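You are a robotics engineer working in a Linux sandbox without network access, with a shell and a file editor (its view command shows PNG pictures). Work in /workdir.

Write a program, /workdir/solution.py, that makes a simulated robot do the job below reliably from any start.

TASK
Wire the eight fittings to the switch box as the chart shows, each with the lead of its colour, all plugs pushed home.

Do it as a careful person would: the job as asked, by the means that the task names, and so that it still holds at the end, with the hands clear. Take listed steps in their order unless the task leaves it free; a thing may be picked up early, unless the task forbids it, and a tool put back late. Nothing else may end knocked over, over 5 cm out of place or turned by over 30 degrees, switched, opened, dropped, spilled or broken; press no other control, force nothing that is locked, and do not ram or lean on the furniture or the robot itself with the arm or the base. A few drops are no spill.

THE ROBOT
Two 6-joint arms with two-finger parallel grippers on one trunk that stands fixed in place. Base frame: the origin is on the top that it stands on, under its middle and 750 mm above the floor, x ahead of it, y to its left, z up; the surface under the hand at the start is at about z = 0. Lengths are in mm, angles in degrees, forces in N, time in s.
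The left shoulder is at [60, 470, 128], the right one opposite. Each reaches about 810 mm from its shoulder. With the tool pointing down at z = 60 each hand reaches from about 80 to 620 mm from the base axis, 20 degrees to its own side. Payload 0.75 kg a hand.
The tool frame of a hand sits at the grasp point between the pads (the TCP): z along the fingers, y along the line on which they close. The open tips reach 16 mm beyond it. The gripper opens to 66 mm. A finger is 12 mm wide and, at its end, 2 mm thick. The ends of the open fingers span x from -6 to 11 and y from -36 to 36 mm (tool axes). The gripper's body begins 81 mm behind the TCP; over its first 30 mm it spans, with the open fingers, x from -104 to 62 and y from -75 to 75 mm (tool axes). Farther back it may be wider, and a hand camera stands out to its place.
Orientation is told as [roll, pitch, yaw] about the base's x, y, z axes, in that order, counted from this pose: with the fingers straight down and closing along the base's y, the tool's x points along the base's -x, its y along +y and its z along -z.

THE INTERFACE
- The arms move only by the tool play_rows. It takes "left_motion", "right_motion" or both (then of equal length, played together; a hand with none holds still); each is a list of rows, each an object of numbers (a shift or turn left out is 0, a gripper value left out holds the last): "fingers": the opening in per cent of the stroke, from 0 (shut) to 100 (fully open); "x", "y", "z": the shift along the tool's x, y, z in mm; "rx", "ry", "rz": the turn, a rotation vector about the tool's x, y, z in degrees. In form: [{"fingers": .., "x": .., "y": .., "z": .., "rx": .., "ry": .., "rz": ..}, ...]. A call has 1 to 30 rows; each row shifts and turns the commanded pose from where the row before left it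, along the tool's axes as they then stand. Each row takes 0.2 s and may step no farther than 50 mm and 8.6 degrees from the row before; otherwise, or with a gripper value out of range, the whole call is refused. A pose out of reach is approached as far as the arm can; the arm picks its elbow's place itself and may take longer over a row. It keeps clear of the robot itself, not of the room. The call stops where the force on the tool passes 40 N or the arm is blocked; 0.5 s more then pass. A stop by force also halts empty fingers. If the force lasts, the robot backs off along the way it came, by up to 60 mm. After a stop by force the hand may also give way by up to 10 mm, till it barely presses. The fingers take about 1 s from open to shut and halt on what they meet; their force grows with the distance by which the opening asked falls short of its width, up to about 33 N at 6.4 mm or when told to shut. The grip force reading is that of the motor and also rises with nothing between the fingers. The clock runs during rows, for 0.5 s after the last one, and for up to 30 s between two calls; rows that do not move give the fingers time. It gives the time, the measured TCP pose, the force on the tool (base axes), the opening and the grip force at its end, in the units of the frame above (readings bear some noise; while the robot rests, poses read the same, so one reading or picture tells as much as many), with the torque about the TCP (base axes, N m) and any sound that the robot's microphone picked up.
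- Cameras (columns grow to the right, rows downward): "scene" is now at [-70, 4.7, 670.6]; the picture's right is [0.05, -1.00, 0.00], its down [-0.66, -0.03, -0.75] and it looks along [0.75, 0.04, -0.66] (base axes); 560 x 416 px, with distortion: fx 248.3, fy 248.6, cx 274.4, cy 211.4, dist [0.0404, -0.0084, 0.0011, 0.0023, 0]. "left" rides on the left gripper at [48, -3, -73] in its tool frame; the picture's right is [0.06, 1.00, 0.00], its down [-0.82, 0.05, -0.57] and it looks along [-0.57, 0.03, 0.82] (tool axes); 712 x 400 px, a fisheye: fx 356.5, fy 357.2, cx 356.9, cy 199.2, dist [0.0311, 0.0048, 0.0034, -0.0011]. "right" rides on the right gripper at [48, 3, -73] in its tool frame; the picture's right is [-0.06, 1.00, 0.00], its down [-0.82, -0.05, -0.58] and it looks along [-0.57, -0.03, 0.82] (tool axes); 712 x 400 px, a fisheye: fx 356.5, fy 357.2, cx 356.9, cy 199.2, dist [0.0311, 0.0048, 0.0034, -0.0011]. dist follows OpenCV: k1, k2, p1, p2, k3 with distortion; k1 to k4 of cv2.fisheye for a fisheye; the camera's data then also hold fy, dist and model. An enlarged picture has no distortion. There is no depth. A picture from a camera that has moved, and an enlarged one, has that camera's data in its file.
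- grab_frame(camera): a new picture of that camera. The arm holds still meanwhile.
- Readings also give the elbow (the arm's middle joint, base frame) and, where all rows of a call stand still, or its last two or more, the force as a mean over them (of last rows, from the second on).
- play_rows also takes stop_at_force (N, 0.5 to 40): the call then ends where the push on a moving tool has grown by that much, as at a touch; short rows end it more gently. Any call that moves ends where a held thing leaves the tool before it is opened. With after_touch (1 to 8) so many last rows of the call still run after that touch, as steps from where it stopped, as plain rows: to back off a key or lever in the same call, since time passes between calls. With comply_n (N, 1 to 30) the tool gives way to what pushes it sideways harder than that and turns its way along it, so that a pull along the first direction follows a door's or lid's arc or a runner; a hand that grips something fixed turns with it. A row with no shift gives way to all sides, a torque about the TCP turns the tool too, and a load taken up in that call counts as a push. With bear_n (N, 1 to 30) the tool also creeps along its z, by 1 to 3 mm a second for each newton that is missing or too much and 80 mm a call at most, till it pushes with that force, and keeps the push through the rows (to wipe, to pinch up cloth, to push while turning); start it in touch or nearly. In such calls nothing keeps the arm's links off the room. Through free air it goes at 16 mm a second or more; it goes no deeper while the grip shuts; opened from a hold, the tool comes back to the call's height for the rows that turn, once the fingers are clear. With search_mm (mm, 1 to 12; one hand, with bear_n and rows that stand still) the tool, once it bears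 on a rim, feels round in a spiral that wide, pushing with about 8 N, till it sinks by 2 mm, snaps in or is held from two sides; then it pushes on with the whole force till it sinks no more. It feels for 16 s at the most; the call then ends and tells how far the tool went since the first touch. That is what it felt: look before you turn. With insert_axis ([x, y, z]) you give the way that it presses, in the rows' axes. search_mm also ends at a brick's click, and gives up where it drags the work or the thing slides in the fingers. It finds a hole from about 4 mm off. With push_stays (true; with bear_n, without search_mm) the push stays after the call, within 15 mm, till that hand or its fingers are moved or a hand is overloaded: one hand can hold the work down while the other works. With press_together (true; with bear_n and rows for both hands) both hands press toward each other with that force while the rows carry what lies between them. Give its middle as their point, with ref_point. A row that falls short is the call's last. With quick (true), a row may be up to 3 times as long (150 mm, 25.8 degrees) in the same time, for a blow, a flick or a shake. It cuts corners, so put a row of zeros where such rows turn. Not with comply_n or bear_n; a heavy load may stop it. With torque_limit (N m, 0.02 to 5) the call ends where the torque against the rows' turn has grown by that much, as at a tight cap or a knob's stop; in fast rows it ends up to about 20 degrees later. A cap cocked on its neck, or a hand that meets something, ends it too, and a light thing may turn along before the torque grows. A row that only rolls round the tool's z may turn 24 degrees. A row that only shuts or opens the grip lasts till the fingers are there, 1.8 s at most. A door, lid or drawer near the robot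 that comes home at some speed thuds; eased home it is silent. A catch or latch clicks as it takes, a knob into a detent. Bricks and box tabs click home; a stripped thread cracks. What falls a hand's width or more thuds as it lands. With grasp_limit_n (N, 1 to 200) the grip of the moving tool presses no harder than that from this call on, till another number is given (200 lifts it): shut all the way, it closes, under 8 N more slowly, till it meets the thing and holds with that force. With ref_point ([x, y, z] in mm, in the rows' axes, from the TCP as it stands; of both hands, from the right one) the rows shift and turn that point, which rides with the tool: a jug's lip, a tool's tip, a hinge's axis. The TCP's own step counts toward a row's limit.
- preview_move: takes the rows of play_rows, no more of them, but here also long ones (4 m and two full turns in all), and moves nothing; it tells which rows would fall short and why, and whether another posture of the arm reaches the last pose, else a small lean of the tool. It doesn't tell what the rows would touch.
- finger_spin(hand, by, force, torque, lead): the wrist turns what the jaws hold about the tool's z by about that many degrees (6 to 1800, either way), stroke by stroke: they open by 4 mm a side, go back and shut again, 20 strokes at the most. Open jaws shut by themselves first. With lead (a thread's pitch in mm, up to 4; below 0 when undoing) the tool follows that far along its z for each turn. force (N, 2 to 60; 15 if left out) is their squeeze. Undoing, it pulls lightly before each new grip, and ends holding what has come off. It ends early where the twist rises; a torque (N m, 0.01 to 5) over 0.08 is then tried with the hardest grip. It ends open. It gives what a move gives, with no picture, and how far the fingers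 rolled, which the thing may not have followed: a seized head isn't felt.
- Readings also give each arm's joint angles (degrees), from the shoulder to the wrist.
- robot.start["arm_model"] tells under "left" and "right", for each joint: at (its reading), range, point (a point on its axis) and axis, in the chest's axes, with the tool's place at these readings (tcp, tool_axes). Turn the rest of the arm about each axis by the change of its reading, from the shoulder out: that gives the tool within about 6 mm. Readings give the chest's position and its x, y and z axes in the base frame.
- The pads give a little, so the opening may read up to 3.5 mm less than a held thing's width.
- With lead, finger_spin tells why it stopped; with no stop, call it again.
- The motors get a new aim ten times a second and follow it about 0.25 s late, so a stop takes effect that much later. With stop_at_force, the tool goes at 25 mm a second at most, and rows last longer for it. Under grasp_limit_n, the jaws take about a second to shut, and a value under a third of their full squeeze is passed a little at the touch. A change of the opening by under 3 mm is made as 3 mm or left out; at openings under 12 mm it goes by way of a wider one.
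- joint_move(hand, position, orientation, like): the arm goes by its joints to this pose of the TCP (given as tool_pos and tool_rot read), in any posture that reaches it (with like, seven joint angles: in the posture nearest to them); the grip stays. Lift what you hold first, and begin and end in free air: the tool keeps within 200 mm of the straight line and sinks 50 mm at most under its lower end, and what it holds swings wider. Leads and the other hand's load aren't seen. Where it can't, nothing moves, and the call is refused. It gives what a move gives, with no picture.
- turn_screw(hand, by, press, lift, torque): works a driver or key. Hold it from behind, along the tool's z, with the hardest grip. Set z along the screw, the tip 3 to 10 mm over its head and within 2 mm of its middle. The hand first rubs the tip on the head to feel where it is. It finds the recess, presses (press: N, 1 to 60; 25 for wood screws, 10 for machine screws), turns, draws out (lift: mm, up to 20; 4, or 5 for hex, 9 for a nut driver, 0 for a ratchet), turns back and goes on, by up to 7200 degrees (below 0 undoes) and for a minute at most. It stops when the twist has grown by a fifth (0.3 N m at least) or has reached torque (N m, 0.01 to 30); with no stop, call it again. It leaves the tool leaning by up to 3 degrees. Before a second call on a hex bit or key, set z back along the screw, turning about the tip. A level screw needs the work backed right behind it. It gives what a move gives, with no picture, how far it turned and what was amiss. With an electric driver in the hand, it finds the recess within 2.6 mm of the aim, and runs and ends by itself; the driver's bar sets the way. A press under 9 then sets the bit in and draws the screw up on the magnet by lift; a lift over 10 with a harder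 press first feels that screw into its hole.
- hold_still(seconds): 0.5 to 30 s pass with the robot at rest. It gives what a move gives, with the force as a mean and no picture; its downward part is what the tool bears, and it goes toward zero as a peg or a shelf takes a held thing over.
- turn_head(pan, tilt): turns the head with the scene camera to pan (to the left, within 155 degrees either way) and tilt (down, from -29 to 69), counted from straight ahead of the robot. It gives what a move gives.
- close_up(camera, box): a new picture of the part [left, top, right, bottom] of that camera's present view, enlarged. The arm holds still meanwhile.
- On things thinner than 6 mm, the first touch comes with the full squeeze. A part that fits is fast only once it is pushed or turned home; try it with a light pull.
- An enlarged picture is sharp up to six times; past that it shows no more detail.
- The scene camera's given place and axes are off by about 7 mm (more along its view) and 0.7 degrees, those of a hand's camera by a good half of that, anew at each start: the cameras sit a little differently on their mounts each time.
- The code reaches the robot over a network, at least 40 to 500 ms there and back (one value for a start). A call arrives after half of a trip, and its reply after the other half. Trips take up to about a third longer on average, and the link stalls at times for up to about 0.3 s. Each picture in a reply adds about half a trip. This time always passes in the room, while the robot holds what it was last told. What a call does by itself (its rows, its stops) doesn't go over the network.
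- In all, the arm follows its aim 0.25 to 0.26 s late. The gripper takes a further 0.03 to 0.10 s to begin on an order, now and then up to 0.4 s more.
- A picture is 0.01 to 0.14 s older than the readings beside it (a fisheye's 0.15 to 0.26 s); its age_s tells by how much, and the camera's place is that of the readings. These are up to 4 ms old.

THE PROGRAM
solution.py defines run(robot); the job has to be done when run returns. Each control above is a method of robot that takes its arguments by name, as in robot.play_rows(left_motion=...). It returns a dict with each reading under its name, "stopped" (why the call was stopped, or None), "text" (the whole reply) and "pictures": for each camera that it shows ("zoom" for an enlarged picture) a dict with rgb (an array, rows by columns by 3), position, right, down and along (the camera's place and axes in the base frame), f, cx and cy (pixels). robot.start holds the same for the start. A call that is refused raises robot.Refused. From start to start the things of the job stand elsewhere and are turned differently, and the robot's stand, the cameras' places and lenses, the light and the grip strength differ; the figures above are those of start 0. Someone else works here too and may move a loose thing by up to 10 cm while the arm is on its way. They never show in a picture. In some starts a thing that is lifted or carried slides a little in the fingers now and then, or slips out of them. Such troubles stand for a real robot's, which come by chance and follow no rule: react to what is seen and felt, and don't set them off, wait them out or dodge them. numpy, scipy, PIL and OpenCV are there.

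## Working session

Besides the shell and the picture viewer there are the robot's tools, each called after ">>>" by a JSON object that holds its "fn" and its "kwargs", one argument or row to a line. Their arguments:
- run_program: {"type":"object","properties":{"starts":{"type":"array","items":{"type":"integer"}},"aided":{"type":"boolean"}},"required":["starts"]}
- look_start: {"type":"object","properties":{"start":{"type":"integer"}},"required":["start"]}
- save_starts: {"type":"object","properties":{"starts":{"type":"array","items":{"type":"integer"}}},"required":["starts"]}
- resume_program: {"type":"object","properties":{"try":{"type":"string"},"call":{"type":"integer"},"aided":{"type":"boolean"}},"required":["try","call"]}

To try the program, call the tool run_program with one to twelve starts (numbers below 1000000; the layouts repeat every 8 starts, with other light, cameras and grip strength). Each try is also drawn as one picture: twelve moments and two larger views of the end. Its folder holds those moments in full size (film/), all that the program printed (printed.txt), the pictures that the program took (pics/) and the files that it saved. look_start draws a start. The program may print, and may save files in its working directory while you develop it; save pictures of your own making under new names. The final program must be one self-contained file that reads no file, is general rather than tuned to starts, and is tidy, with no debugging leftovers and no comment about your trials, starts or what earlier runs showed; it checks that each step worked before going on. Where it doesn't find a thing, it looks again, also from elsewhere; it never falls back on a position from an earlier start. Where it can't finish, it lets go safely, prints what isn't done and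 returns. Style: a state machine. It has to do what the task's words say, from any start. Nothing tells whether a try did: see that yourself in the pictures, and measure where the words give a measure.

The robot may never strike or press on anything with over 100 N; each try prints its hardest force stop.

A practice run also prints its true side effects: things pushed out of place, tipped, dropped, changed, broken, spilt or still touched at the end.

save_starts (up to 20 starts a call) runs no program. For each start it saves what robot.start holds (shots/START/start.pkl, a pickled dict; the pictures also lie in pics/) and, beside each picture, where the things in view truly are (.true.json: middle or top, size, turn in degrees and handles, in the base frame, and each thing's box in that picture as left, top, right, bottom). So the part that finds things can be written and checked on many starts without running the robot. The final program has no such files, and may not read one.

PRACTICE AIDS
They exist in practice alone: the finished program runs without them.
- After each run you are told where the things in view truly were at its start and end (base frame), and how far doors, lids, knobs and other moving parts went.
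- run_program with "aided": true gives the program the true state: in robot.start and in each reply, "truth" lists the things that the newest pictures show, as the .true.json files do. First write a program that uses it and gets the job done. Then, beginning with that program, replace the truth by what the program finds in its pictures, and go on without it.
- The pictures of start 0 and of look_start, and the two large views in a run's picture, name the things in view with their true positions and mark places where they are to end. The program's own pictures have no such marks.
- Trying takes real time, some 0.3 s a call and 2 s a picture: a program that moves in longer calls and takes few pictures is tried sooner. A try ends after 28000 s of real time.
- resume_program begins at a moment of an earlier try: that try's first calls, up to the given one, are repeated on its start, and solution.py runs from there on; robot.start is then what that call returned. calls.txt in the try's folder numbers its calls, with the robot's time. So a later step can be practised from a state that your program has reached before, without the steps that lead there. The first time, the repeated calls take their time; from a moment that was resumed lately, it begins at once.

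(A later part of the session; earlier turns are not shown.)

View /workdir/tmp/m.png

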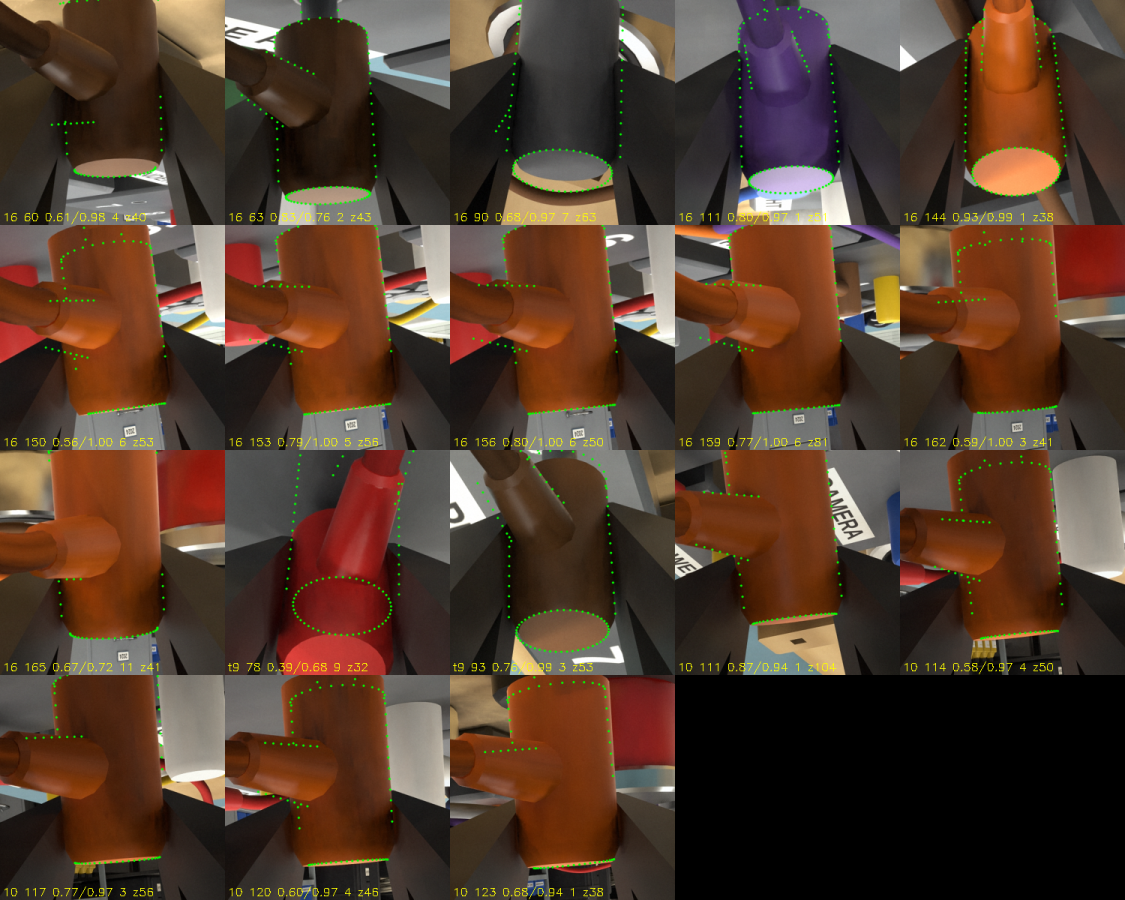

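```bash
cd /workdir; ls; ls src dev; wc -l src/*.py dev/*.py; cat mk.sh; cat src/a_head.py src/b_view.py
```

```text
__pycache__
dev
mk.sh
pics
runs
shots
solution.py
src
start0
tmp
dev:
an_err.py
an_fric.py
an_fric2.py
an_peck.py
an_seat.py
an_slide.py
ba0.py
ba1.py
ba2.py
ba3.py
ba4.py
ba5.py
brief.py
exp_fric.py
fake.py
font.py
geo.py
kin.py
lib.py
log.py
mock.py
mock_extra.py
mont.py
old_e_plug.py
show.py
show2.py
t_chart0.py
t_chart1.py
t_chart2.py
t_geo.py
t_plug.py
t_plug2.py
t_plug3.py
t_plug4.py
t_scene.py
t_top.py
tips.py
view.py
x1.py
x2.py
x3.py
x4.py
x5.py
x6.py

src:
a_head.py
b_view.py
c_marks.py
d_arm.py
e_plug.py
g_chart.py
h_plan.py
j_job.py
   115 src/a_head.py
   136 src/b_view.py
   127 src/c_marks.py
   313 src/d_arm.py
   170 src/e_plug.py
    70 src/g_chart.py
    51 src/h_plan.py
   293 src/j_job.py
    29 dev/an_err.py
    23 dev/an_fric.py
    20 dev/an_fric2.py
    12 dev/an_peck.py
    14 dev/an_seat.py
    13 dev/an_slide.py
    36 dev/ba0.py
    23 dev/ba1.py
    29 dev/ba2.py
    68 dev/ba3.py
    49 dev/ba4.py
    43 dev/ba5.py
    22 dev/brief.py
    22 dev/exp_fric.py
    15 dev/fake.py
    53 dev/font.py
    36 dev/geo.py
    42 dev/kin.py
    23 dev/lib.py
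    56 dev/log.py
    38 dev/mock.py
    10 dev/mock_extra.py
    13 dev/mont.py
   117 dev/old_e_plug.py
    11 dev/show.py
    17 dev/show2.py
     9 dev/t_chart0.py
    28 dev/t_chart1.py
    23 dev/t_chart2.py
    16 dev/t_geo.py
    24 dev/t_plug.py
    14 dev/t_plug2.py
    11 dev/t_plug3.py
    16 dev/t_plug4.py
    12 dev/t_scene.py
    16 dev/t_top.py
    43 dev/tips.py
    78 dev/view.py
    45 dev/x1.py
    16 dev/x2.py
    96 dev/x3.py
    15 dev/x4.py
    17 dev/x5.py
    15 dev/x6.py
  2603 total
#!/bin/bash
cd /workdir; cat src/[a-y]_*.py dev/log.py dev/$1.py > solution.py; python3 -m py_compile solution.py && wc -l solution.py; date
"""Wires the eight fittings to the switch box as the chart shows.

Lengths are in mm, angles in degrees, forces in N. Poses are 4 x 4 matrices. The board's frame has its
origin under the middle of the switch box, x along the box and away from the robot, and z as in the base.
"""
import copy
import itertools

import cv2
import numpy as np
from scipy.optimize import least_squares, linear_sum_assignment
from scipy.spatial.transform import Rotation as Rot

SIDES = {"left": 1, "right": -1}
UP = np.array([0.0, 0.0, 1.0])

# The board and what stands on it.
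PANEL_Z = 36.3
FITTINGS = {  # name: (side, place in its row, width of its label, width of the label's text)
    "BOW LIGHT": (-1, 0, 63.1, 55.8), "HORN": (-1, 1, 34.4, 29.5),
    "SOUNDER": (-1, 2, 55.2, 48.4), "BILGE PUMP": (-1, 3, 63.1, 56.0),
    "STERN LIGHT": (1, 0, 63.1, 55.8), "RADIO": (1, 1, 41.3, 35.6),
    "CAMERA": (1, 2, 48.1, 42.1), "BLOWER": (1, 3, 48.2, 42.4),
}
SOCKETS = {name: np.array([-113.0 + 70 * k, 100 * side, 36.5]) for name, (side, k, _, _) in FITTINGS.items()}
SOCKETS.update({str(n + 1): np.array([-90.0 + 60 * (n // 2), 52 * (n % 2) - 26, 36.5]) for n in range(8)})
RAILS = {(side, k): np.array([-122.5 + 35 * k, 235 * side, 24]) for side in (-1, 1) for k in range(8)}

# The colours of leads, as shares of white.
COLOURS = {
    "RED": (0.78, 0.22, 0.21), "ORANGE": (0.97, 0.53, 0.22), "YELLOW": (0.97, 0.83, 0.23), "BLUE": (0.27, 0.39, 0.71),
    "PURPLE": (0.45, 0.33, 0.64), "BROWN": (0.54, 0.37, 0.25), "GREY": (0.62, 0.63, 0.63), "WHITE": (0.97, 0.97, 0.96),
}

# A plug's frame: the origin where the pin leaves the barrel, z up the barrel, x toward the cable.
BARREL_HEIGHT, BARREL_RADIUS, TOP_RADIUS, PIN_LENGTH, BOOT_HEIGHT = 24.0, 7.0, 6.0, 9.5, 12.0

# The inner face of an open finger, in the tool's frame.
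FINGER_OUTLINE = np.array([[20.2, 33, -14.6], [9.4, 33, 16], [-1, 33, 16], [-6.3, 33, -14.6]])


class Trouble(Exception):
    """A step did not work out."""


# ---------------------------------------------------------------- poses

def turn(vector):
    return Rot.from_rotvec(vector, degrees=True).as_matrix()


def turn_of(R):
    return Rot.from_matrix(R).as_rotvec(degrees=True)


def pose(position, R=None):
    T = np.eye(4)
    T[:3, 3] = position
    T[:3, :3] = np.eye(3) if R is None else R
    return T


def from_angles(angles):
    return Rot.from_euler("xyz", angles, degrees=True).as_matrix() @ np.diag([-1.0, 1.0, -1.0])


def to_angles(R):
    return Rot.from_matrix(R @ np.diag([-1.0, 1.0, -1.0])).as_euler("xyz", degrees=True)


def inverse(T):
    return np.linalg.inv(T)


def carried(T, points):
    return np.asarray(points, float) @ T[:3, :3].T + T[:3, 3]


def nudged(T, step):
    """The pose shifted by step[:3] and turned about its own origin by step[3:]."""
    return pose(T[:3, 3] + step[:3], turn(step[3:]) @ T[:3, :3])


def gap(T, goal):
    """The step that nudges T to the goal."""
    return np.r_[goal[:3, 3] - T[:3, 3], turn_of(goal[:3, :3] @ T[:3, :3].T)]


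def raised(T, height):
    return pose(T[:3, 3] + height * UP, T[:3, :3])


def unit(v):
    return v / np.maximum(np.linalg.norm(v, axis=-1, keepdims=True), 1e-9)


def length(v):
    return np.linalg.norm(v, axis=-1)



def heading(v):
    return np.degrees(np.arctan2(v[1], v[0]))


def direction(azimuth):
    return np.array([np.cos(np.radians(azimuth)), np.sin(np.radians(azimuth)), 0.0])


def wrapped(angle):
    return (angle + 180) % 360 - 180


def upright(place, azimuth):
    return pose(place, turn(azimuth * UP))

# ---------------------------------------------------------------- pictures

class View:
    """A picture with its lens and its camera's pose T in some frame."""

    def __init__(self, picture):
        self.rgb = np.asarray(picture["rgb"], np.float32)
        self.grey = self.rgb.mean(2)
        self.model = picture.get("model")
        self.f = np.array([picture["f"], picture.get("fy", picture["f"])], float)
        self.c = np.array([picture["cx"], picture["cy"]], float)
        self.dist = np.array(picture.get("dist", []), float)
        axes = np.array([picture["right"], picture["down"], picture["along"]], float).T
        self.read = pose(picture["position"], Rot.from_matrix(axes).as_matrix())
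        self.T = self.read

    def within(self, frame):
        """The same view with its pose told in a frame that has the given pose."""
        view = copy.copy(self)
        view.T = inverse(frame) @ self.T
        return view

    def project(self, points, T=None):
        T = self.T if T is None else T
        X = (np.asarray(points, float) - T[:3, 3]) @ T[:3, :3]
        if self.model == "fisheye":
            r = np.hypot(X[..., 0], X[..., 1]) + 1e-9
            t = np.minimum(np.arctan2(r, X[..., 2]), 1.5)
            xy = X[..., :2] * (t * np.polyval([*self.dist[::-1], 1], t * t) / r)[..., None]
        else:
            xy = X[..., :2] / np.maximum(X[..., 2:], 1e-3)
            if self.model == "radial":
                k1, k2, p1, p2, k3 = self.dist
                x, y = np.moveaxis(np.clip(xy, -1.8, 1.8), -1, 0)
                r2 = x * x + y * y
                g = np.polyval([k3, k2, k1, 1], r2)
                xy = np.stack([x * g + 2 * p1 * x * y + p2 * (r2 + 2 * x * x),
                               y * g + 2 * p2 * x * y + p1 * (r2 + 2 * y * y)], -1)
        return xy * self.f + self.c

    def rays(self, pixels):
        K = np.array([[self.f[0], 0, self.c[0]], [0, self.f[1], self.c[1]], [0, 0, 1]])
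        undo = cv2.fisheye.undistortPoints if self.model == "fisheye" else cv2.undistortPoints
        flat = undo(np.asarray(pixels, float).reshape(-1, 1, 2), K, self.dist if self.model else None)
        return unit(np.c_[flat[:, 0], np.ones(len(flat))] @ self.T[:3, :3].T)

    def at_height(self, pixels, z):
        rays = self.rays(pixels)
        return self.T[:3, 3] + rays * ((z - self.T[2, 3]) / rays[:, 2])[:, None]

    def inside(self, pixels, margin=0):
        size = np.array(self.grey.shape[::-1])
        return np.all((pixels >= margin) & (pixels <= size - 1 - margin), -1)

    def sample(self, image, points):
        """The image's values where a 2-D array of points is seen."""
        pixels = self.project(points).astype(np.float32)
        return cv2.remap(image, pixels[..., 0], pixels[..., 1], cv2.INTER_LINEAR, borderMode=cv2.BORDER_REPLICATE)


def grid(centre, shape, scale, down=(1, 0, 0), right=(0, 1, 0)):
    """Points of a flat patch of the given shape, at scale pixels to the mm."""
    rows, columns = ((np.arange(n) - (n - 1) / 2) / scale for n in shape)
    return np.asarray(centre, float) + rows[:, None, None] * np.asarray(down) + columns[None, :, None] * np.asarray(right)


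def peaks(scores, count, apart):
    """The best places of a score map, from its middle and to a fraction of a pixel, each with its score."""
    scores, found = scores.copy(), []
    for _ in range(count):
        i, j = np.unravel_index(np.argmax(scores), scores.shape)
        if 0 < i < scores.shape[0] - 1 and 0 < j < scores.shape[1] - 1:
            lines = scores[i - 1:i + 2, j], scores[i, j - 1:j + 2]
            fine = [(c - a) / (2 * max(2 * b - a - c, 1e-6)) for a, b, c in lines]
            found.append((np.array([i, j]) + fine - (np.array(scores.shape) - 1) / 2, float(scores[i, j])))
        scores[max(i - apart, 0):i + apart + 1, max(j - apart, 0):j + apart + 1] = -1
    return found


# Bold sans lettering as strokes: advance, then lines of x,y in hundredths of the font's size
# (capitals are 69 high). A line that begins with ~ is drawn as a smooth curve.
GLYPHS = {
    " ": (28, ""),
    "A": (72, "8,-4 35,70|37,70 64,-4|20,23 52,23"),
    "B": (72, "14,-9 14,78|~14,63 44,63 57,60 57,41 44,36 14,36|~14,36 46,36 61,31 61,9 46,5 14,5"),
    "C": (72, "~62,50 56,64 22,66 11,48 11,21 22,3 55,4 63,20"),
    "D": (72, "14,-9 14,78|~14,63 36,63 61,58 61,11 38,6 14,6"),
    "E": (67, "14,-9 14,78|14,63 56,63|14,35 53,35|14,6 58,6"),
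    "F": (61, "14,-9 14,78|14,63 55,63|14,33 52,33"),
    "G": (78, "~63,51 57,64 22,66 11,48 11,21 22,3 52,3 64,13|64,13 64,31 44,31"),
    "H": (72, "14,-9 14,78|58,-9 58,78|14,35 58,35"),
    "I": (28, "14,-9 14,78"),
    "L": (61, "14,-9 14,78|14,6 53,6"),
    "M": (83, "13,-9 13,78|70,-9 70,78|19,70 42,2 65,70"),
    "N": (72, "13,-9 13,78|59,-9 59,78|15,70 57,-1"),
    "O": (78, "~39,64 22,64 11,48 11,21 22,5 39,5|~39,64 56,64 66,48 66,21 56,5 39,5"),
    "P": (67, "14,-9 14,78|~14,63 42,63 56,59 56,35 42,30 14,30"),
    "R": (72, "14,-9 14,78|~14,63 45,63 59,59 59,37 45,32 14,32|42,31 64,-4"),
    "S": (67, "~54,53 50,64 18,65 10,49 20,39 47,32 58,22 51,4 15,4 10,16"),
    "T": (61, "30,-9 30,63|6,63 55,63"),
    "U": (72, "~13,78 13,24 16,4 55,4 59,24 59,78"),
    "W": (94, "7,73 26,-2|27,-2 47,70 67,-2|68,-2 87,73"),
    "X": (67, "10,73 60,-4|57,73 6,-4"),
    "Y": (67, "7,73 33,30 60,73|33,30 33,-9"),
    "1": (56, "30,78 30,5|11,5 48,5|28,64 12,53"),
    "2": (56, "~10,53 14,65 40,65 45,47 34,35 16,21 10,5|10,5 47,5"),
    "3": (56, "~10,54 15,65 40,65 45,48 36,36 25,35|~25,35 38,35 47,26 43,4 15,4 9,16"),
    "4": (56, "39,-9 39,78|36,68 6,20|6,19 49,19"),
    "5": (56, "44,64 15,64 13,35|~13,35 26,42 44,40 47,16 38,4 15,4 10,14"),
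    "6": (56, "~44,57 38,66 17,64 10,44 10,20 17,4 39,4 46,18 42,38 22,41 12,28"),
    "7": (56, "9,63 45,63|~45,61 32,42 23,18 23,-9"),
    "8": (56, "~28,36 13,41 11,58 20,65 36,65 45,58 43,41 28,36|~28,36 11,31 8,12 18,4 38,4 48,12 45,31 28,36"),
}


def lettering(text, width, height, scale):
    """Coverage (0 to 1) of a text that fills width x height mm (one may be None), at scale pixels to the mm."""
    canvas = np.zeros((69 * 2, 200 * len(text)), np.uint8)
    left = 0
    for letter in text:
        advance, strokes = GLYPHS[letter]
        for stroke in filter(None, strokes.split("|")):
            line = np.array([p.split(",") for p in stroke.lstrip("~").split()], float)
            for _ in range(3 * stroke.startswith("~")):
                cut = np.stack([0.75 * line[:-1] + 0.25 * line[1:], 0.25 * line[:-1] + 0.75 * line[1:]], 1)
                line = np.vstack([line[0], cut.reshape(-1, 2), line[-1]])
            points = np.round((line * [1, -1] + [left, 69]) * 2).astype(np.int32)
            cv2.polylines(canvas, [points], False, 255, 25)
        left += advance
    inked = np.flatnonzero(canvas.any(0))
    canvas = canvas[:, inked[0]:inked[-1] + 1].astype(np.float32) / 255
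    aspect = canvas.shape[1] / canvas.shape[0]
    width, height = width or height * aspect, height or width / aspect
    return cv2.resize(canvas, (round(width * scale), round(height * scale)), interpolation=cv2.INTER_AREA)
```

```bash
cd /workdir; cat src/d_arm.py src/e_plug.py
```

```text
# ---------------------------------------------------------------- the arms

JOINTS = [0, 1, 3, 4, 5, 6]
STIFFNESS = np.array([43.0, 350, 300, 85, 75, 10])  # N m per radian


class Chain:
    """An arm's kinematics in the base frame."""

    def __init__(self, start, side):
        model, chest = start["arm_model"][side], np.array(start["chest position"])
        self.at = np.array(model["at"])[JOINTS]
        self.range = np.array(model["range"])[JOINTS]
        self.points = np.array(model["point"])[JOINTS] + chest
        self.axes = unit(np.array(model["axis"])[JOINTS])
        self.tool = pose(model["tcp"] + chest, Rot.from_matrix(np.array(model["tool_axes"]).T).as_matrix())
        self.wrist = carried(inverse(self.tool), self.points[4])
        self.stretch = length(self.points[2] - self.points[1]) + length(self.points[4] - self.points[2])

    def forward(self, q):
        """The tool's pose, its Jacobian and a point of each joint."""
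        T, points, axes = np.eye(4), [], []
        for point, axis, R in zip(self.points, self.axes, turn(self.axes * (q - self.at)[:, None])):
            points.append(carried(T, point))
            axes.append(T[:3, :3] @ axis)
            T = T @ pose(point - R @ point, R)
        T, points, axes = T @ self.tool, np.array(points), np.array(axes)
        return T, np.vstack([np.radians(np.cross(axes, T[:3, 3] - points)).T, axes.T]), points

    def solve(self, T, q):
        """The joint angles near q that give the pose, or None."""
        for _ in range(40):
            reached, jacobian, _ = self.forward(q)
            error = gap(reached, T)
            if np.abs(error).max() < 2e-3:
                return q
            step = np.linalg.solve(jacobian.T @ jacobian + 1e-4 * np.eye(6), jacobian.T @ error)
            q = np.clip(q + step * min(1, 20 / np.abs(step).max()), *self.range.T)
        return None


class Arm:
    """One arm with its camera. Its poses are the hand's true ones in the board's frame.

    A Kalman filter learns from the board's marks how these follow from the readings:
    hand = base @ chain(readings + offsets) @ flange.
    """

    def __init__(self, robot, side):
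        self.robot, self.side = robot, side
        self.chain = Chain(robot.start, side)
        self.q = np.array(robot.start[f"{side}_joint angles"])[JOINTS]
        self.note(robot.start)
        self.mount = inverse(self.read) @ View(robot.start["pictures"][side]).read
        self.base, self.flange, self.offsets = np.eye(4), np.eye(4), np.zeros(6)
        self.doubt = np.diag(np.array([25, 25, 4, 0.5, 0.5, 4, 4, 4, 4, 1.5, 1.5, 1.5, 1, 1, 1.5, 2.5, 2.5, 2.5]) ** 2)
        self.q_seen, self.chart = self.q, None
        self.lead = np.mean(self.play(self.q), 0)

    def note(self, reply):
        self.reply = reply
        self.read = pose(reply[f"{self.side}_tool_pos"], from_angles(reply[f"{self.side}_tool_rot"]))
        self.width = reply[f"{self.side}_gripper_width"]
        angles = np.array(reply[f"{self.side}_joint angles"])[JOINTS]
        solved = self.chain.solve(self.read, angles)
        self.q = solved if solved is not None and np.abs(solved - angles).max() < 0.15 else angles

    def hand_at(self, q):
        return self.base @ self.chain.forward(q + self.offsets)[0] @ self.flange

    @property
    def hand(self):
        return self.hand_at(self.q)

    def joints_for(self, T, near=None):
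        """The readings at which the hand has the pose, or None."""
        near = self.q if near is None else near
        q = self.chain.solve(inverse(self.base) @ T @ inverse(self.flange), near + self.offsets)
        return None if q is None else q - self.offsets

    # Moving

    def play(self, q):
        """By how much each joint's command leads its reading while it moves down, and while it moves up."""
        points = self.chain.forward(q)[2]
        reach = length((points[4] - points[0])[:2])
        return (np.array([-0.3, -0.0038 * reach, -1.1, -0.05, -0.05, -0.3]),
                np.array([0.3, -0.0008 * reach, -0.1, 0.2, 0.05, 0.3]))

    def send(self, rows, **options):
        self.note(self.robot.play_rows(**{f"{self.side}_motion": rows}, **options))
        return self.reply

    def move(self, *goals, pace=30.0, fingers=None, **options):
        """Straight through the goals at pace mm a row, bending in where they are too far; False if stopped."""
        path, T, goals = [self.q], self.hand, list(goals)
        while goals:
            goal = self.within_reach(goals[0])
            end = self.joints_for(goal, path[-1] * [1, 1, 1, 1, 1, 0])
            if end is not None and abs(end[5] - path[-1][5]) > 120 and len(path) < 200:
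                goal = pose((T[:3, 3] + goal[:3, 3]) / 2, self.hand_at((path[-1] + end) / 2)[:3, :3])
            else:
                goals.pop(0)
            step = gap(T, goal)
            count = int(np.ceil(max(length(step[:3]) / pace, length(step[3:]) / 7, 1e-3)))
            for k in range(1, count + 1):
                q = self.joints_for(self.within_reach(nudged(T, step * k / count)), path[-1])
                path += [] if q is None else [q]
            if q is None and not goals:
                raise Trouble(f"the {self.side} arm cannot reach that far")
            T = goal
        return self.follow(path, fingers, **options)

    def follow(self, path, fingers=None, **options):
        """Along a path of joint angles, taking up the joints' play ahead of the motion; False if stopped."""
        low, high = self.play(self.q)
        slack = 0.25 * (high - low) * (np.ptp(path, axis=0) < 0.02)
        aims, lead = [], np.clip(self.lead, low + slack, high - slack)
        for q, following in zip(path, path[1:]):
            low, high = self.play(following)
            share = np.clip(np.abs(following - q) / 0.2, 0, 1)
            lead = lead + share * (np.where(following > q, high, low) - lead)
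            aims += [q + lead] * (not aims) + [following + lead]
        if not self.aim(aims, fingers, **options):
            return False
        driven = np.abs(self.q - path[0]) > 0.2
        self.lead = np.clip(np.where(driven, lead, self.lead), *self.play(self.q))
        return True

    def aim(self, aims, fingers=None, **options):
        """Commands these joint angles one after the other; False if stopped."""
        poses = [self.chain.forward(aim)[0] for aim in [self.q + self.lead, *aims]]
        rows = [row for a, b in zip(poses, poses[1:]) for row in rows_between(a, b)] + [{"x": 0.0}] * 2
        if fingers is not None:
            rows[0] = {**rows[0], "fingers": fingers / 0.66}
        for first in range(0, len(rows), 30):
            if self.send(rows[first:first + 30], **options)["stopped"]:
                self.lead = np.mean(self.play(self.q), 0)
                return False
        self.lead = aims[-1] - self.q
        return True

    def press(self, point, depth, force):
        """Pushes a point that rides with the hand straight down by the depth, and on with the force."""
        goal = self.joints_for(raised(self.hand, -depth))
        if goal is None:
            raise Trouble(f"the {self.side} arm cannot reach that far")
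        T, jacobian, _ = self.chain.forward(self.q + self.offsets)
        lever = T[:3, :3] @ carried(self.flange, point)
        torque = np.degrees(jacobian[:3].T) @ -UP + jacobian[3:].T @ np.cross(lever, -UP)
        bend = np.degrees(force * torque / 1000 / STIFFNESS)
        low, high = self.play(self.q)
        lead = (low + high) / 2 + np.clip(bend / 0.5, -1, 1) * (high - low) / 2
        return self.aim([self.q + lead + share * (goal - self.q + bend) for share in np.linspace(0, 1, 9)])

    def slope(self, point):
        """How a point that rides with the hand moves for each degree that the shoulder alone bends."""
        return carried(self.hand_at(self.q + np.eye(6)[1]), point) - carried(self.hand, point)

    def sink(self, point, height):
        """Brings a point that rides with the hand to a height by the shoulder alone, so that no play can shift it."""
        step = np.eye(6)[1] * (height - carried(self.hand, point)[2]) / self.slope(point)[2]
        low, high = self.play(self.q)
        lead = np.clip(self.lead, 0.75 * low + 0.25 * high, 0.25 * low + 0.75 * high)
        lead[1] = (high if step[1] > 0 else low)[1]
        if not self.aim([self.q + lead + share * step for share in np.linspace(0, 1, 7)]):
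            raise Trouble(f"the {self.side} hand was stopped on its way")

    def peck(self, point, place):
        """Lowers a point that rides with the hand lightly on a place; tells how far below that it got."""
        for _ in range(3):
            if 0.8 < carried(self.hand, point)[2] - place[2] < 4:
                break
            self.sink(point, place[2] + 2.5)
        slope = self.slope(point)
        self.trim(point, place + slope / slope[2] * (carried(self.hand, point)[2] - place[2]), 0.35)
        self.sink(point, place[2] - 6)
        return place[2] - carried(self.hand, point)[2]

    def relax(self):
        self.aim([self.q + np.mean(self.play(self.q), 0)])

    def go(self, *goals, **options):
        if not self.move(*goals, **options):
            raise Trouble(f"the {self.side} hand was stopped on its way")

    def trim(self, point, place, within):
        """Brings a point that rides with the hand over a place, by the wrist alone, which has little play."""
        for _ in range(5):
            error = (place - carried(self.hand, point))[:2]
            if length(error) < within:
                break
            effect = [(carried(self.hand_at(self.q + step), point) - carried(self.hand, point))[:2] for step in np.eye(6)[3:5]]
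            step = np.zeros(6)
            step[3:5] = np.clip(np.linalg.lstsq(np.array(effect).T, 0.8 * error, rcond=None)[0], -1.5, 1.5)
            if not self.follow([self.q, self.q + step]):
                break
        return length((place - carried(self.hand, point))[:2])

    @property
    def shoulder(self):
        return carried(self.base, self.chain.points[1])

    def spare(self, T):
        """By how much (mm) the arm is short of being stretched when the hand has the pose."""
        return self.chain.stretch - length(carried(T @ inverse(self.flange), self.chain.wrist) - self.shoulder)

    def clearance(self, T):
        """How near the middle of the upper arm or the forearm comes to the chart when the hand has the pose."""
        if self.chart is None:
            return np.inf
        shoulder, wrist = self.shoulder, carried(T @ inverse(self.flange), self.chain.wrist)
        along = unit(wrist - shoulder)
        rise = np.sqrt(max(self.chain.stretch ** 2 - length(wrist - shoulder) ** 2, 0)) / 2
        elbow = (shoulder + wrist) / 2 + rise * unit(UP - along * along[2])
        return self.chart.distance(np.linspace([shoulder, elbow], [elbow, wrist], 20)).min()

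    def within_reach(self, T):
        for _ in range(20):
            if self.spare(T) > 2:
                break
            T = pose(T[:3, 3] + unit((self.shoulder - T[:3, 3]) * [1, 1, 0]) * (2.5 - self.spare(T)), T[:3, :3])
        return T

    def highest(self, T, lift):
        """The pose raised by the lift, or by as much of it as the arm can."""
        while lift > 0 and self.spare(raised(T, lift)) < 4:
            lift -= 3
        return raised(T, max(lift, 0))

    def grip(self, opening):
        self.send([{"fingers": opening / 0.66}] + [{"x": 0.0}] * 2)
        return self.width

    # Looking

    def seeing(self, point, azimuth, distance, least_tilt=0, ray=(-0.36, 0, 0.93)):
        """A pose within reach from which the camera sees a point along a ray of the tool's frame."""
        outward = heading(point - self.shoulder)
        for tilt in range(0, 50, 5):
            R = turn(-tilt * direction(outward + 90)) @ from_angles([0, -least_tilt, azimuth])
            T = pose(point - R @ (unit(np.array(ray)) * distance + self.mount[:3, 3]), R)
            if self.spare(T) > 15 and self.clearance(T) > 52:
                break
        return T

    def picture(self):
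        view = View(self.robot.grab_frame(camera=self.side)["pictures"][self.side])
        view.T = self.hand @ self.mount
        return view

    def zoom(self, view, point, half):
        """An enlarged picture of the part of the view around a point."""
        middle = np.clip(view.project(point), half, np.array(view.grey.shape[::-1]) - half)
        box = [int(v) for v in (*(middle - half), *(middle + half))]
        zoomed = View(self.robot.close_up(camera=self.side, box=box)["pictures"]["zoom"])
        zoomed.T = view.T
        return zoomed

    def fix(self, view, wide=0):
        """Corrects the hand's pose by the marks in the view; tells how many were found."""
        drift = np.minimum(np.abs(self.q - self.q_seen), 20) * 0.001
        doubt = self.doubt + np.diag(np.r_[np.zeros(12), drift])
        hand = self.hand
        effect = np.zeros((6, 18))
        effect[:, :6] = np.eye(6)
        effect[:3, 3:6] = np.radians(np.cross(np.eye(3), hand[:3, 3])).T
        effect[:, 6:12] = np.kron(np.eye(2), hand[:3, :3])
        effect[:, 12:] = np.kron(np.eye(2), self.base[:3, :3]) @ self.chain.forward(self.q + self.offsets)[1]
        spread = effect @ doubt @ effect.T + np.diag([0.15, 0.15, 0.15, 0.05, 0.05, 0.05]) ** 2
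        whiten = np.linalg.inv(np.linalg.cholesky(spread))

        def misfit(step):
            error = (view.project(places, nudged(hand, step) @ self.mount) - pixels) / 0.7
            damped = error * (np.log1p(length(error) ** 2 / 4) * 4 / (length(error) ** 2 + 1e-9))[:, None] ** 0.5
            return np.r_[(error if radius > 20 else damped).ravel(), whiten @ step]

        step = np.zeros(6)
        view.T = hand @ self.mount
        for radius in (wide, 10, 4) if wide else (7, 3):
            places, pixels = agreeing_marks(view, radius) if radius > 20 else near_marks(view, radius)
            if len(places) < 3:
                break
            fit = least_squares(misfit, step)
            step = fit.x
            view.T = nudged(hand, step) @ self.mount
        count = int(np.sum(length(view.project(places) - pixels) < 2))
        if count < (7 if wide else 3):
            view.T = hand @ self.mount
            return 0
        gain = doubt @ effect.T @ np.linalg.inv(spread)
        change = gain @ step
        self.doubt = doubt - gain @ (spread - np.linalg.inv(fit.jac.T @ fit.jac)) @ gain.T
        self.base = pose(change[:3], turn(change[3:6])) @ self.base
        self.flange = self.flange @ pose(change[6:9], turn(change[9:12]))
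        self.offsets = self.offsets + change[12:]
        self.flange = self.flange @ inverse(self.hand) @ nudged(hand, step)
        self.q_seen = self.q
        return count


def rows_between(a, b):
    """The rows that lead from one commanded pose to another."""
    step = gap(a, b)
    count = int(np.ceil(max(length(step[:3]) / 48, length(step[3:]) / 8.3, 1e-3)))
    rows = []
    for k in range(count):
        axes = nudged(a, step * k / count)[:3, :3]
        values = np.r_[step[:3] @ axes, step[3:] @ axes] / count
        rows.append(dict(zip(("x", "y", "z", "rx", "ry", "rz"), values.tolist())))
    return rows


# ---------------------------------------------------------------- colours

def top_colour(view, plug):
    points = carried(plug, grid(BARREL_HEIGHT * UP, (7, 7), 1))
    return np.median(view.sample(view.rgb, points), (0, 1))


def white_in(view):
    """The colour that the labels' white has in a view of the board."""
    points = np.concatenate([grid(place, (10, 30), 1) for place, _ in WHOLE_MARKS if abs(place[1]) > 50])
    return np.percentile(view.sample(view.rgb, points)[view.inside(view.project(points))], 85, axis=0)


def unlike(shares, colour):
    """How far the colours of lit tops, given as shares of white, are from that of a lead."""
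    seen, known = np.log(np.asarray(shares) + 0.05), np.log(np.array(COLOURS[colour]) + 0.05)
    brighter = (seen - known).mean(-1)
    return np.hypot(length(seen - known - brighter[..., None]), 0.7 * brighter)


def likeness(shares, colour):
    """How well (0 to 1) colours, given as shares of white, pass for that of a lead in light or shade."""
    known = np.array(COLOURS[colour], np.float32)
    parts = np.stack([known, known ** 2 / known.max()])
    weights = np.clip(shares @ unit(parts).T / length(parts), 0.3, 1.25)
    misfits = length(shares[..., None, :] - weights[..., None] * parts) / (weights * length(parts))
    return np.exp(-(misfits.min(-1) / 0.16) ** 2).astype(np.float32)


# ---------------------------------------------------------------- a plug's pose

CONES = [  # barrel, pin and boot: the two ends (x, y, z, radius), the points to a side, and how sharp these are
    (np.array([[0, 0, 1, BARREL_RADIUS], [0, 0, 21.5, BARREL_RADIUS]]), 14, 0.12),
    (np.array([[0, 0, -6.5, 2.8], [0, 0, -1, 2.8]]), 4, 0.3),
    (np.array([[8, 0, BOOT_HEIGHT, 4.1], [19, 0, BOOT_HEIGHT, 3.0]]), 8, 0.12),
]
RIMS = [(BARREL_HEIGHT, TOP_RADIUS, 48, 1.0), (0, BARREL_RADIUS, 28, 0.4)]  # height, radius, points, sharpness
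CORE = np.vstack([[(x, y, z) for x, y in ((3, 3), (3, -3), (-3, 3), (-3, -3)) for z in range(2, 23, 4)],
                  [(x, 0, BOOT_HEIGHT) for x in range(9, 25, 2)]])


def in_plug(points):
    x, y, z = np.moveaxis(points, -1, 0)
    barrel = (np.hypot(x, y) < np.minimum(BARREL_RADIUS, TOP_RADIUS + (BARREL_HEIGHT - z) / 2) - 0.15) & (np.abs(z - 12) < 11.9)
    return barrel | ((np.hypot(y, z - BOOT_HEIGHT) < 4.7 - 0.1 * x) & (np.abs(x - 10) < 10))


def outline(view, plug):
    """The points of a plug's outline that a view can show, in its own frame, their normals in the picture and sharpness."""
    eye, lines = carried(inverse(plug), view.T[:3, 3]), []
    for ends, count, sharp in CONES:
        axis = np.linspace(*ends, count)
        for side in (-1, 1):
            out = side * unit(np.cross(ends[1, :3] - ends[0, :3], eye - axis[:, :3]))
            points = axis[:, :3] + axis[:, 3:] * out
            lines.append((points, np.gradient(points, axis=0), out, np.full(count, sharp)))
    for height, radius, count, sharp in RIMS:
        angles = np.linspace(0, 2 * np.pi, count, endpoint=False)
        out = np.c_[np.cos(angles), np.sin(angles), np.zeros(count)]
        lines.append((height * UP + radius * out, np.cross(UP, out), out, np.full(count, sharp)))
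    points, along, out, sharp = (np.concatenate(part) for part in zip(*lines))
    sight = points + np.array([0.7, 1.5, 3, 5, 8, 12, 17, 24])[:, None, None] * unit(eye - points)
    edge_on = (np.abs(unit(eye - points)[:, 2]) < 0.08) & (np.sum(out * (eye - points), 1) < -1)
    shown = ~in_plug(sight).any(0) & ~edge_on
    pixels, ahead, beyond = view.project(carried(plug, [points[shown], (points + along / 4)[shown], (points + out)[shown]]))
    normals = unit(ahead - pixels)[:, ::-1] * [1, -1]
    return points[shown], normals * np.sign(np.sum(normals * (beyond - pixels), 1))[:, None], sharp[shown]


class Edges:
    """How strongly a picture's colour steps across given lines; smooth shading does not count."""

    def __init__(self, view, blur):
        logs = np.log(view.rgb + 25)
        self.slopes = [[cv2.Sobel(cv2.GaussianBlur(logs, (0, 0), sigma), -1, *order) * blur / 8 for order in ((1, 0), (0, 1))]
                       for sigma in (blur, 3.5 * blur)]

    def across(self, pixels, normals):
        """The strength (0 to 1) of edges at a 2-D array of pixels."""
        at, u, v = pixels.astype(np.float32), normals[..., :1], normals[..., 1:]
        (x, y), (wide_x, wide_y) = ([cv2.remap(slope, at, None, cv2.INTER_LINEAR) for slope in pair] for pair in self.slopes)
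        return np.tanh(np.maximum(length(x * u + y * v) - length(y * u - x * v) - length(wide_x * u + wide_y * v), 0) / 0.02)


def scale_at(view, plug):
    """Pixels to the mm in an enlarged picture."""
    return view.f[0] / length(carried(plug, BOOT_HEIGHT * UP) - view.T[:3, 3])


def likely_poses(view, colour, guesses, reach, step=0.4):
    """The guesses, each moved across the view by up to reach mm to where it fits best; the best first."""
    pitch, span = step * scale_at(view, guesses[0]), int(reach / step)
    edges, like = Edges(view, 0.8 * pitch), likeness(cv2.GaussianBlur(view.rgb, (0, 0), pitch) / view.white, colour)
    pixels = np.stack(np.meshgrid(*(np.arange(0, size - 1, pitch) for size in view.grey.shape[::-1])), -1)
    maps = [edges.across(pixels, direction(22.5 * k)[:2]) for k in range(8)]
    maps.append(cv2.remap(like, pixels.astype(np.float32), None, cv2.INTER_LINEAR))
    maps = np.pad(np.array(maps, np.float32), ((0, 0), (span + 100,) * 2, (span + 100,) * 2), constant_values=0.2)
    found = []
    for guess in guesses:
        points, normals, _ = outline(view, guess)
        cells = np.round(view.project(carried(guess, np.vstack([points, CORE]))) / pitch).astype(int)
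        layers = [*np.round(heading(normals.T) / 22.5).astype(int) % 8] + [8] * len(CORE)
        scores = np.zeros((2 * span + 1, 2 * span + 1), np.float32)
        for (j, i), k in zip(np.clip(cells, -99, np.array(pixels.shape[1::-1]) + 98) + 100, layers):
            scores += maps[k, i:i + 2 * span + 1, j:j + 2 * span + 1]
        shift = (np.array(np.unravel_index(scores.argmax(), scores.shape))[::-1] - span) * pitch
        middle = carried(guess, BOOT_HEIGHT * UP) - view.T[:3, 3]
        ray = view.rays(view.project(middle + view.T[:3, 3]) + shift)[0]
        swing = turn(np.degrees(np.cross(unit(middle), ray)))
        found.append((scores.max() / len(cells), pose(view.T[:3, 3], swing) @ pose(-view.T[:3, 3]) @ guess))
    return [guess for _, guess in sorted(found, key=lambda hit: -hit[0])]


def fitted(views, edges, plug, expected, leeway):
    """A plug's pose drawn onto the edges in the views, and how much of its outline shows there (0 to 1)."""
    for band in (1.2, 1.0, 0.8, 0.6, 0.45, 0.3, 0.25, 0.25):
        rows, errors, shown = [np.diag(1 / leeway)], [gap(plug, expected) / leeway], []
        for view, edge in zip(views, edges):
            points, normals, sharp = outline(view, plug)
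            pixels, scale = view.project(carried(plug, points)), scale_at(view, plug)
            inside = view.inside(pixels, 8)
            offsets = np.linspace(-band, band, 29)
            strength = edge.across(pixels + offsets[:, None, None] * scale * normals, normals)
            weights = strength ** 4 * (np.abs(np.arange(29)[:, None] - strength.argmax(0)) < 6) + 1e-12
            error = offsets @ weights / weights.sum(0)
            trust = sharp * inside * np.minimum(strength.max(0) * 2, 1) / np.hypot(0.4 * band, error)
            moved = view.project([carried(nudged(plug, step), points) for step in np.eye(6) / 10])
            rows.append((np.sum((moved - pixels) * normals, 2) * 10 / scale * trust).T)
            errors.append(error * trust)
            shown += list(strength[7:22].max(0)[inside])
        plug = nudged(plug, np.linalg.lstsq(np.vstack(rows), np.concatenate(errors), rcond=None)[0])
    return plug, float(np.sum(shown) / max(len(shown), 50 * len(views)))


def varied(plug, turns, shifts=(np.zeros(3),)):
    """The pose turned about the middle of the plug's top and shifted, in all the given ways."""
    top = carried(plug, BARREL_HEIGHT * UP)
    return [pose(top + shift, turn(vector)) @ pose(-top) @ plug for vector in turns for shift in shifts]


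def best_fit(views, starts, expected, leeway):
    """The plug's pose that suits the enlarged pictures best, from any of the starts, and its score (0 to 1).

    The leeway tells by how much it is likely to be shifted and turned from the expected pose.
    """
    edges = [Edges(view, max(1.2, 0.1 * scale_at(view, starts[0]))) for view in views]
    fits = []
    for size in (2, 1, 0):
        fits += [fitted(views, edges, start, expected, np.array(leeway)) for start in starts]
        best = max(fits, key=lambda fit: fit[1])
        sight = (best[0][:3, 3] - views[0].T[:3, 3]) / 50
        starts = varied(best[0], np.vstack([np.eye(3), -np.eye(3)]) * 5 * size) + varied(best[0], [0 * UP], [size * sight, -size * sight])
        if best[1] > 0.86:
            break
    return best


def held_plug(zoom, colour, expected, hand, swing=24):
    """The pose of a plug in the fingers, where it may have slid and swung, and its score."""
    guesses = varied(expected, np.outer(np.arange(-swing, swing + 1, 4), hand[:3, 1]), np.outer([-6, -3, 0, 3, 6], zoom.T[:3, 2]))
    return best_fit([zoom], [expected] + likely_poses(zoom, colour, guesses, 10)[:6], expected, [2, 2, 2, 5, 5, 10])


def standing_plug(zooms, colour, place):
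    """The pose of a plug that stands in a hole, however it is turned and though it may lean, and its score."""
    leans = [np.zeros(3)] + [lean * direction(azimuth) for lean in (14, 28) for azimuth in range(0, 360, 45)]
    guesses = [pose(place + length(lean) / 5 * UP, turn(lean) @ turn(azimuth * UP)) for lean in leans for azimuth in range(0, 360, 15)]
    starts = [start for zoom in zooms for start in likely_poses(zoom, colour, guesses, 8, 0.6)[:4]]
    return best_fit(zooms, starts, pose(place + UP), [0.7, 0.7, 2, 1e3, 1e3, 1e3])
```

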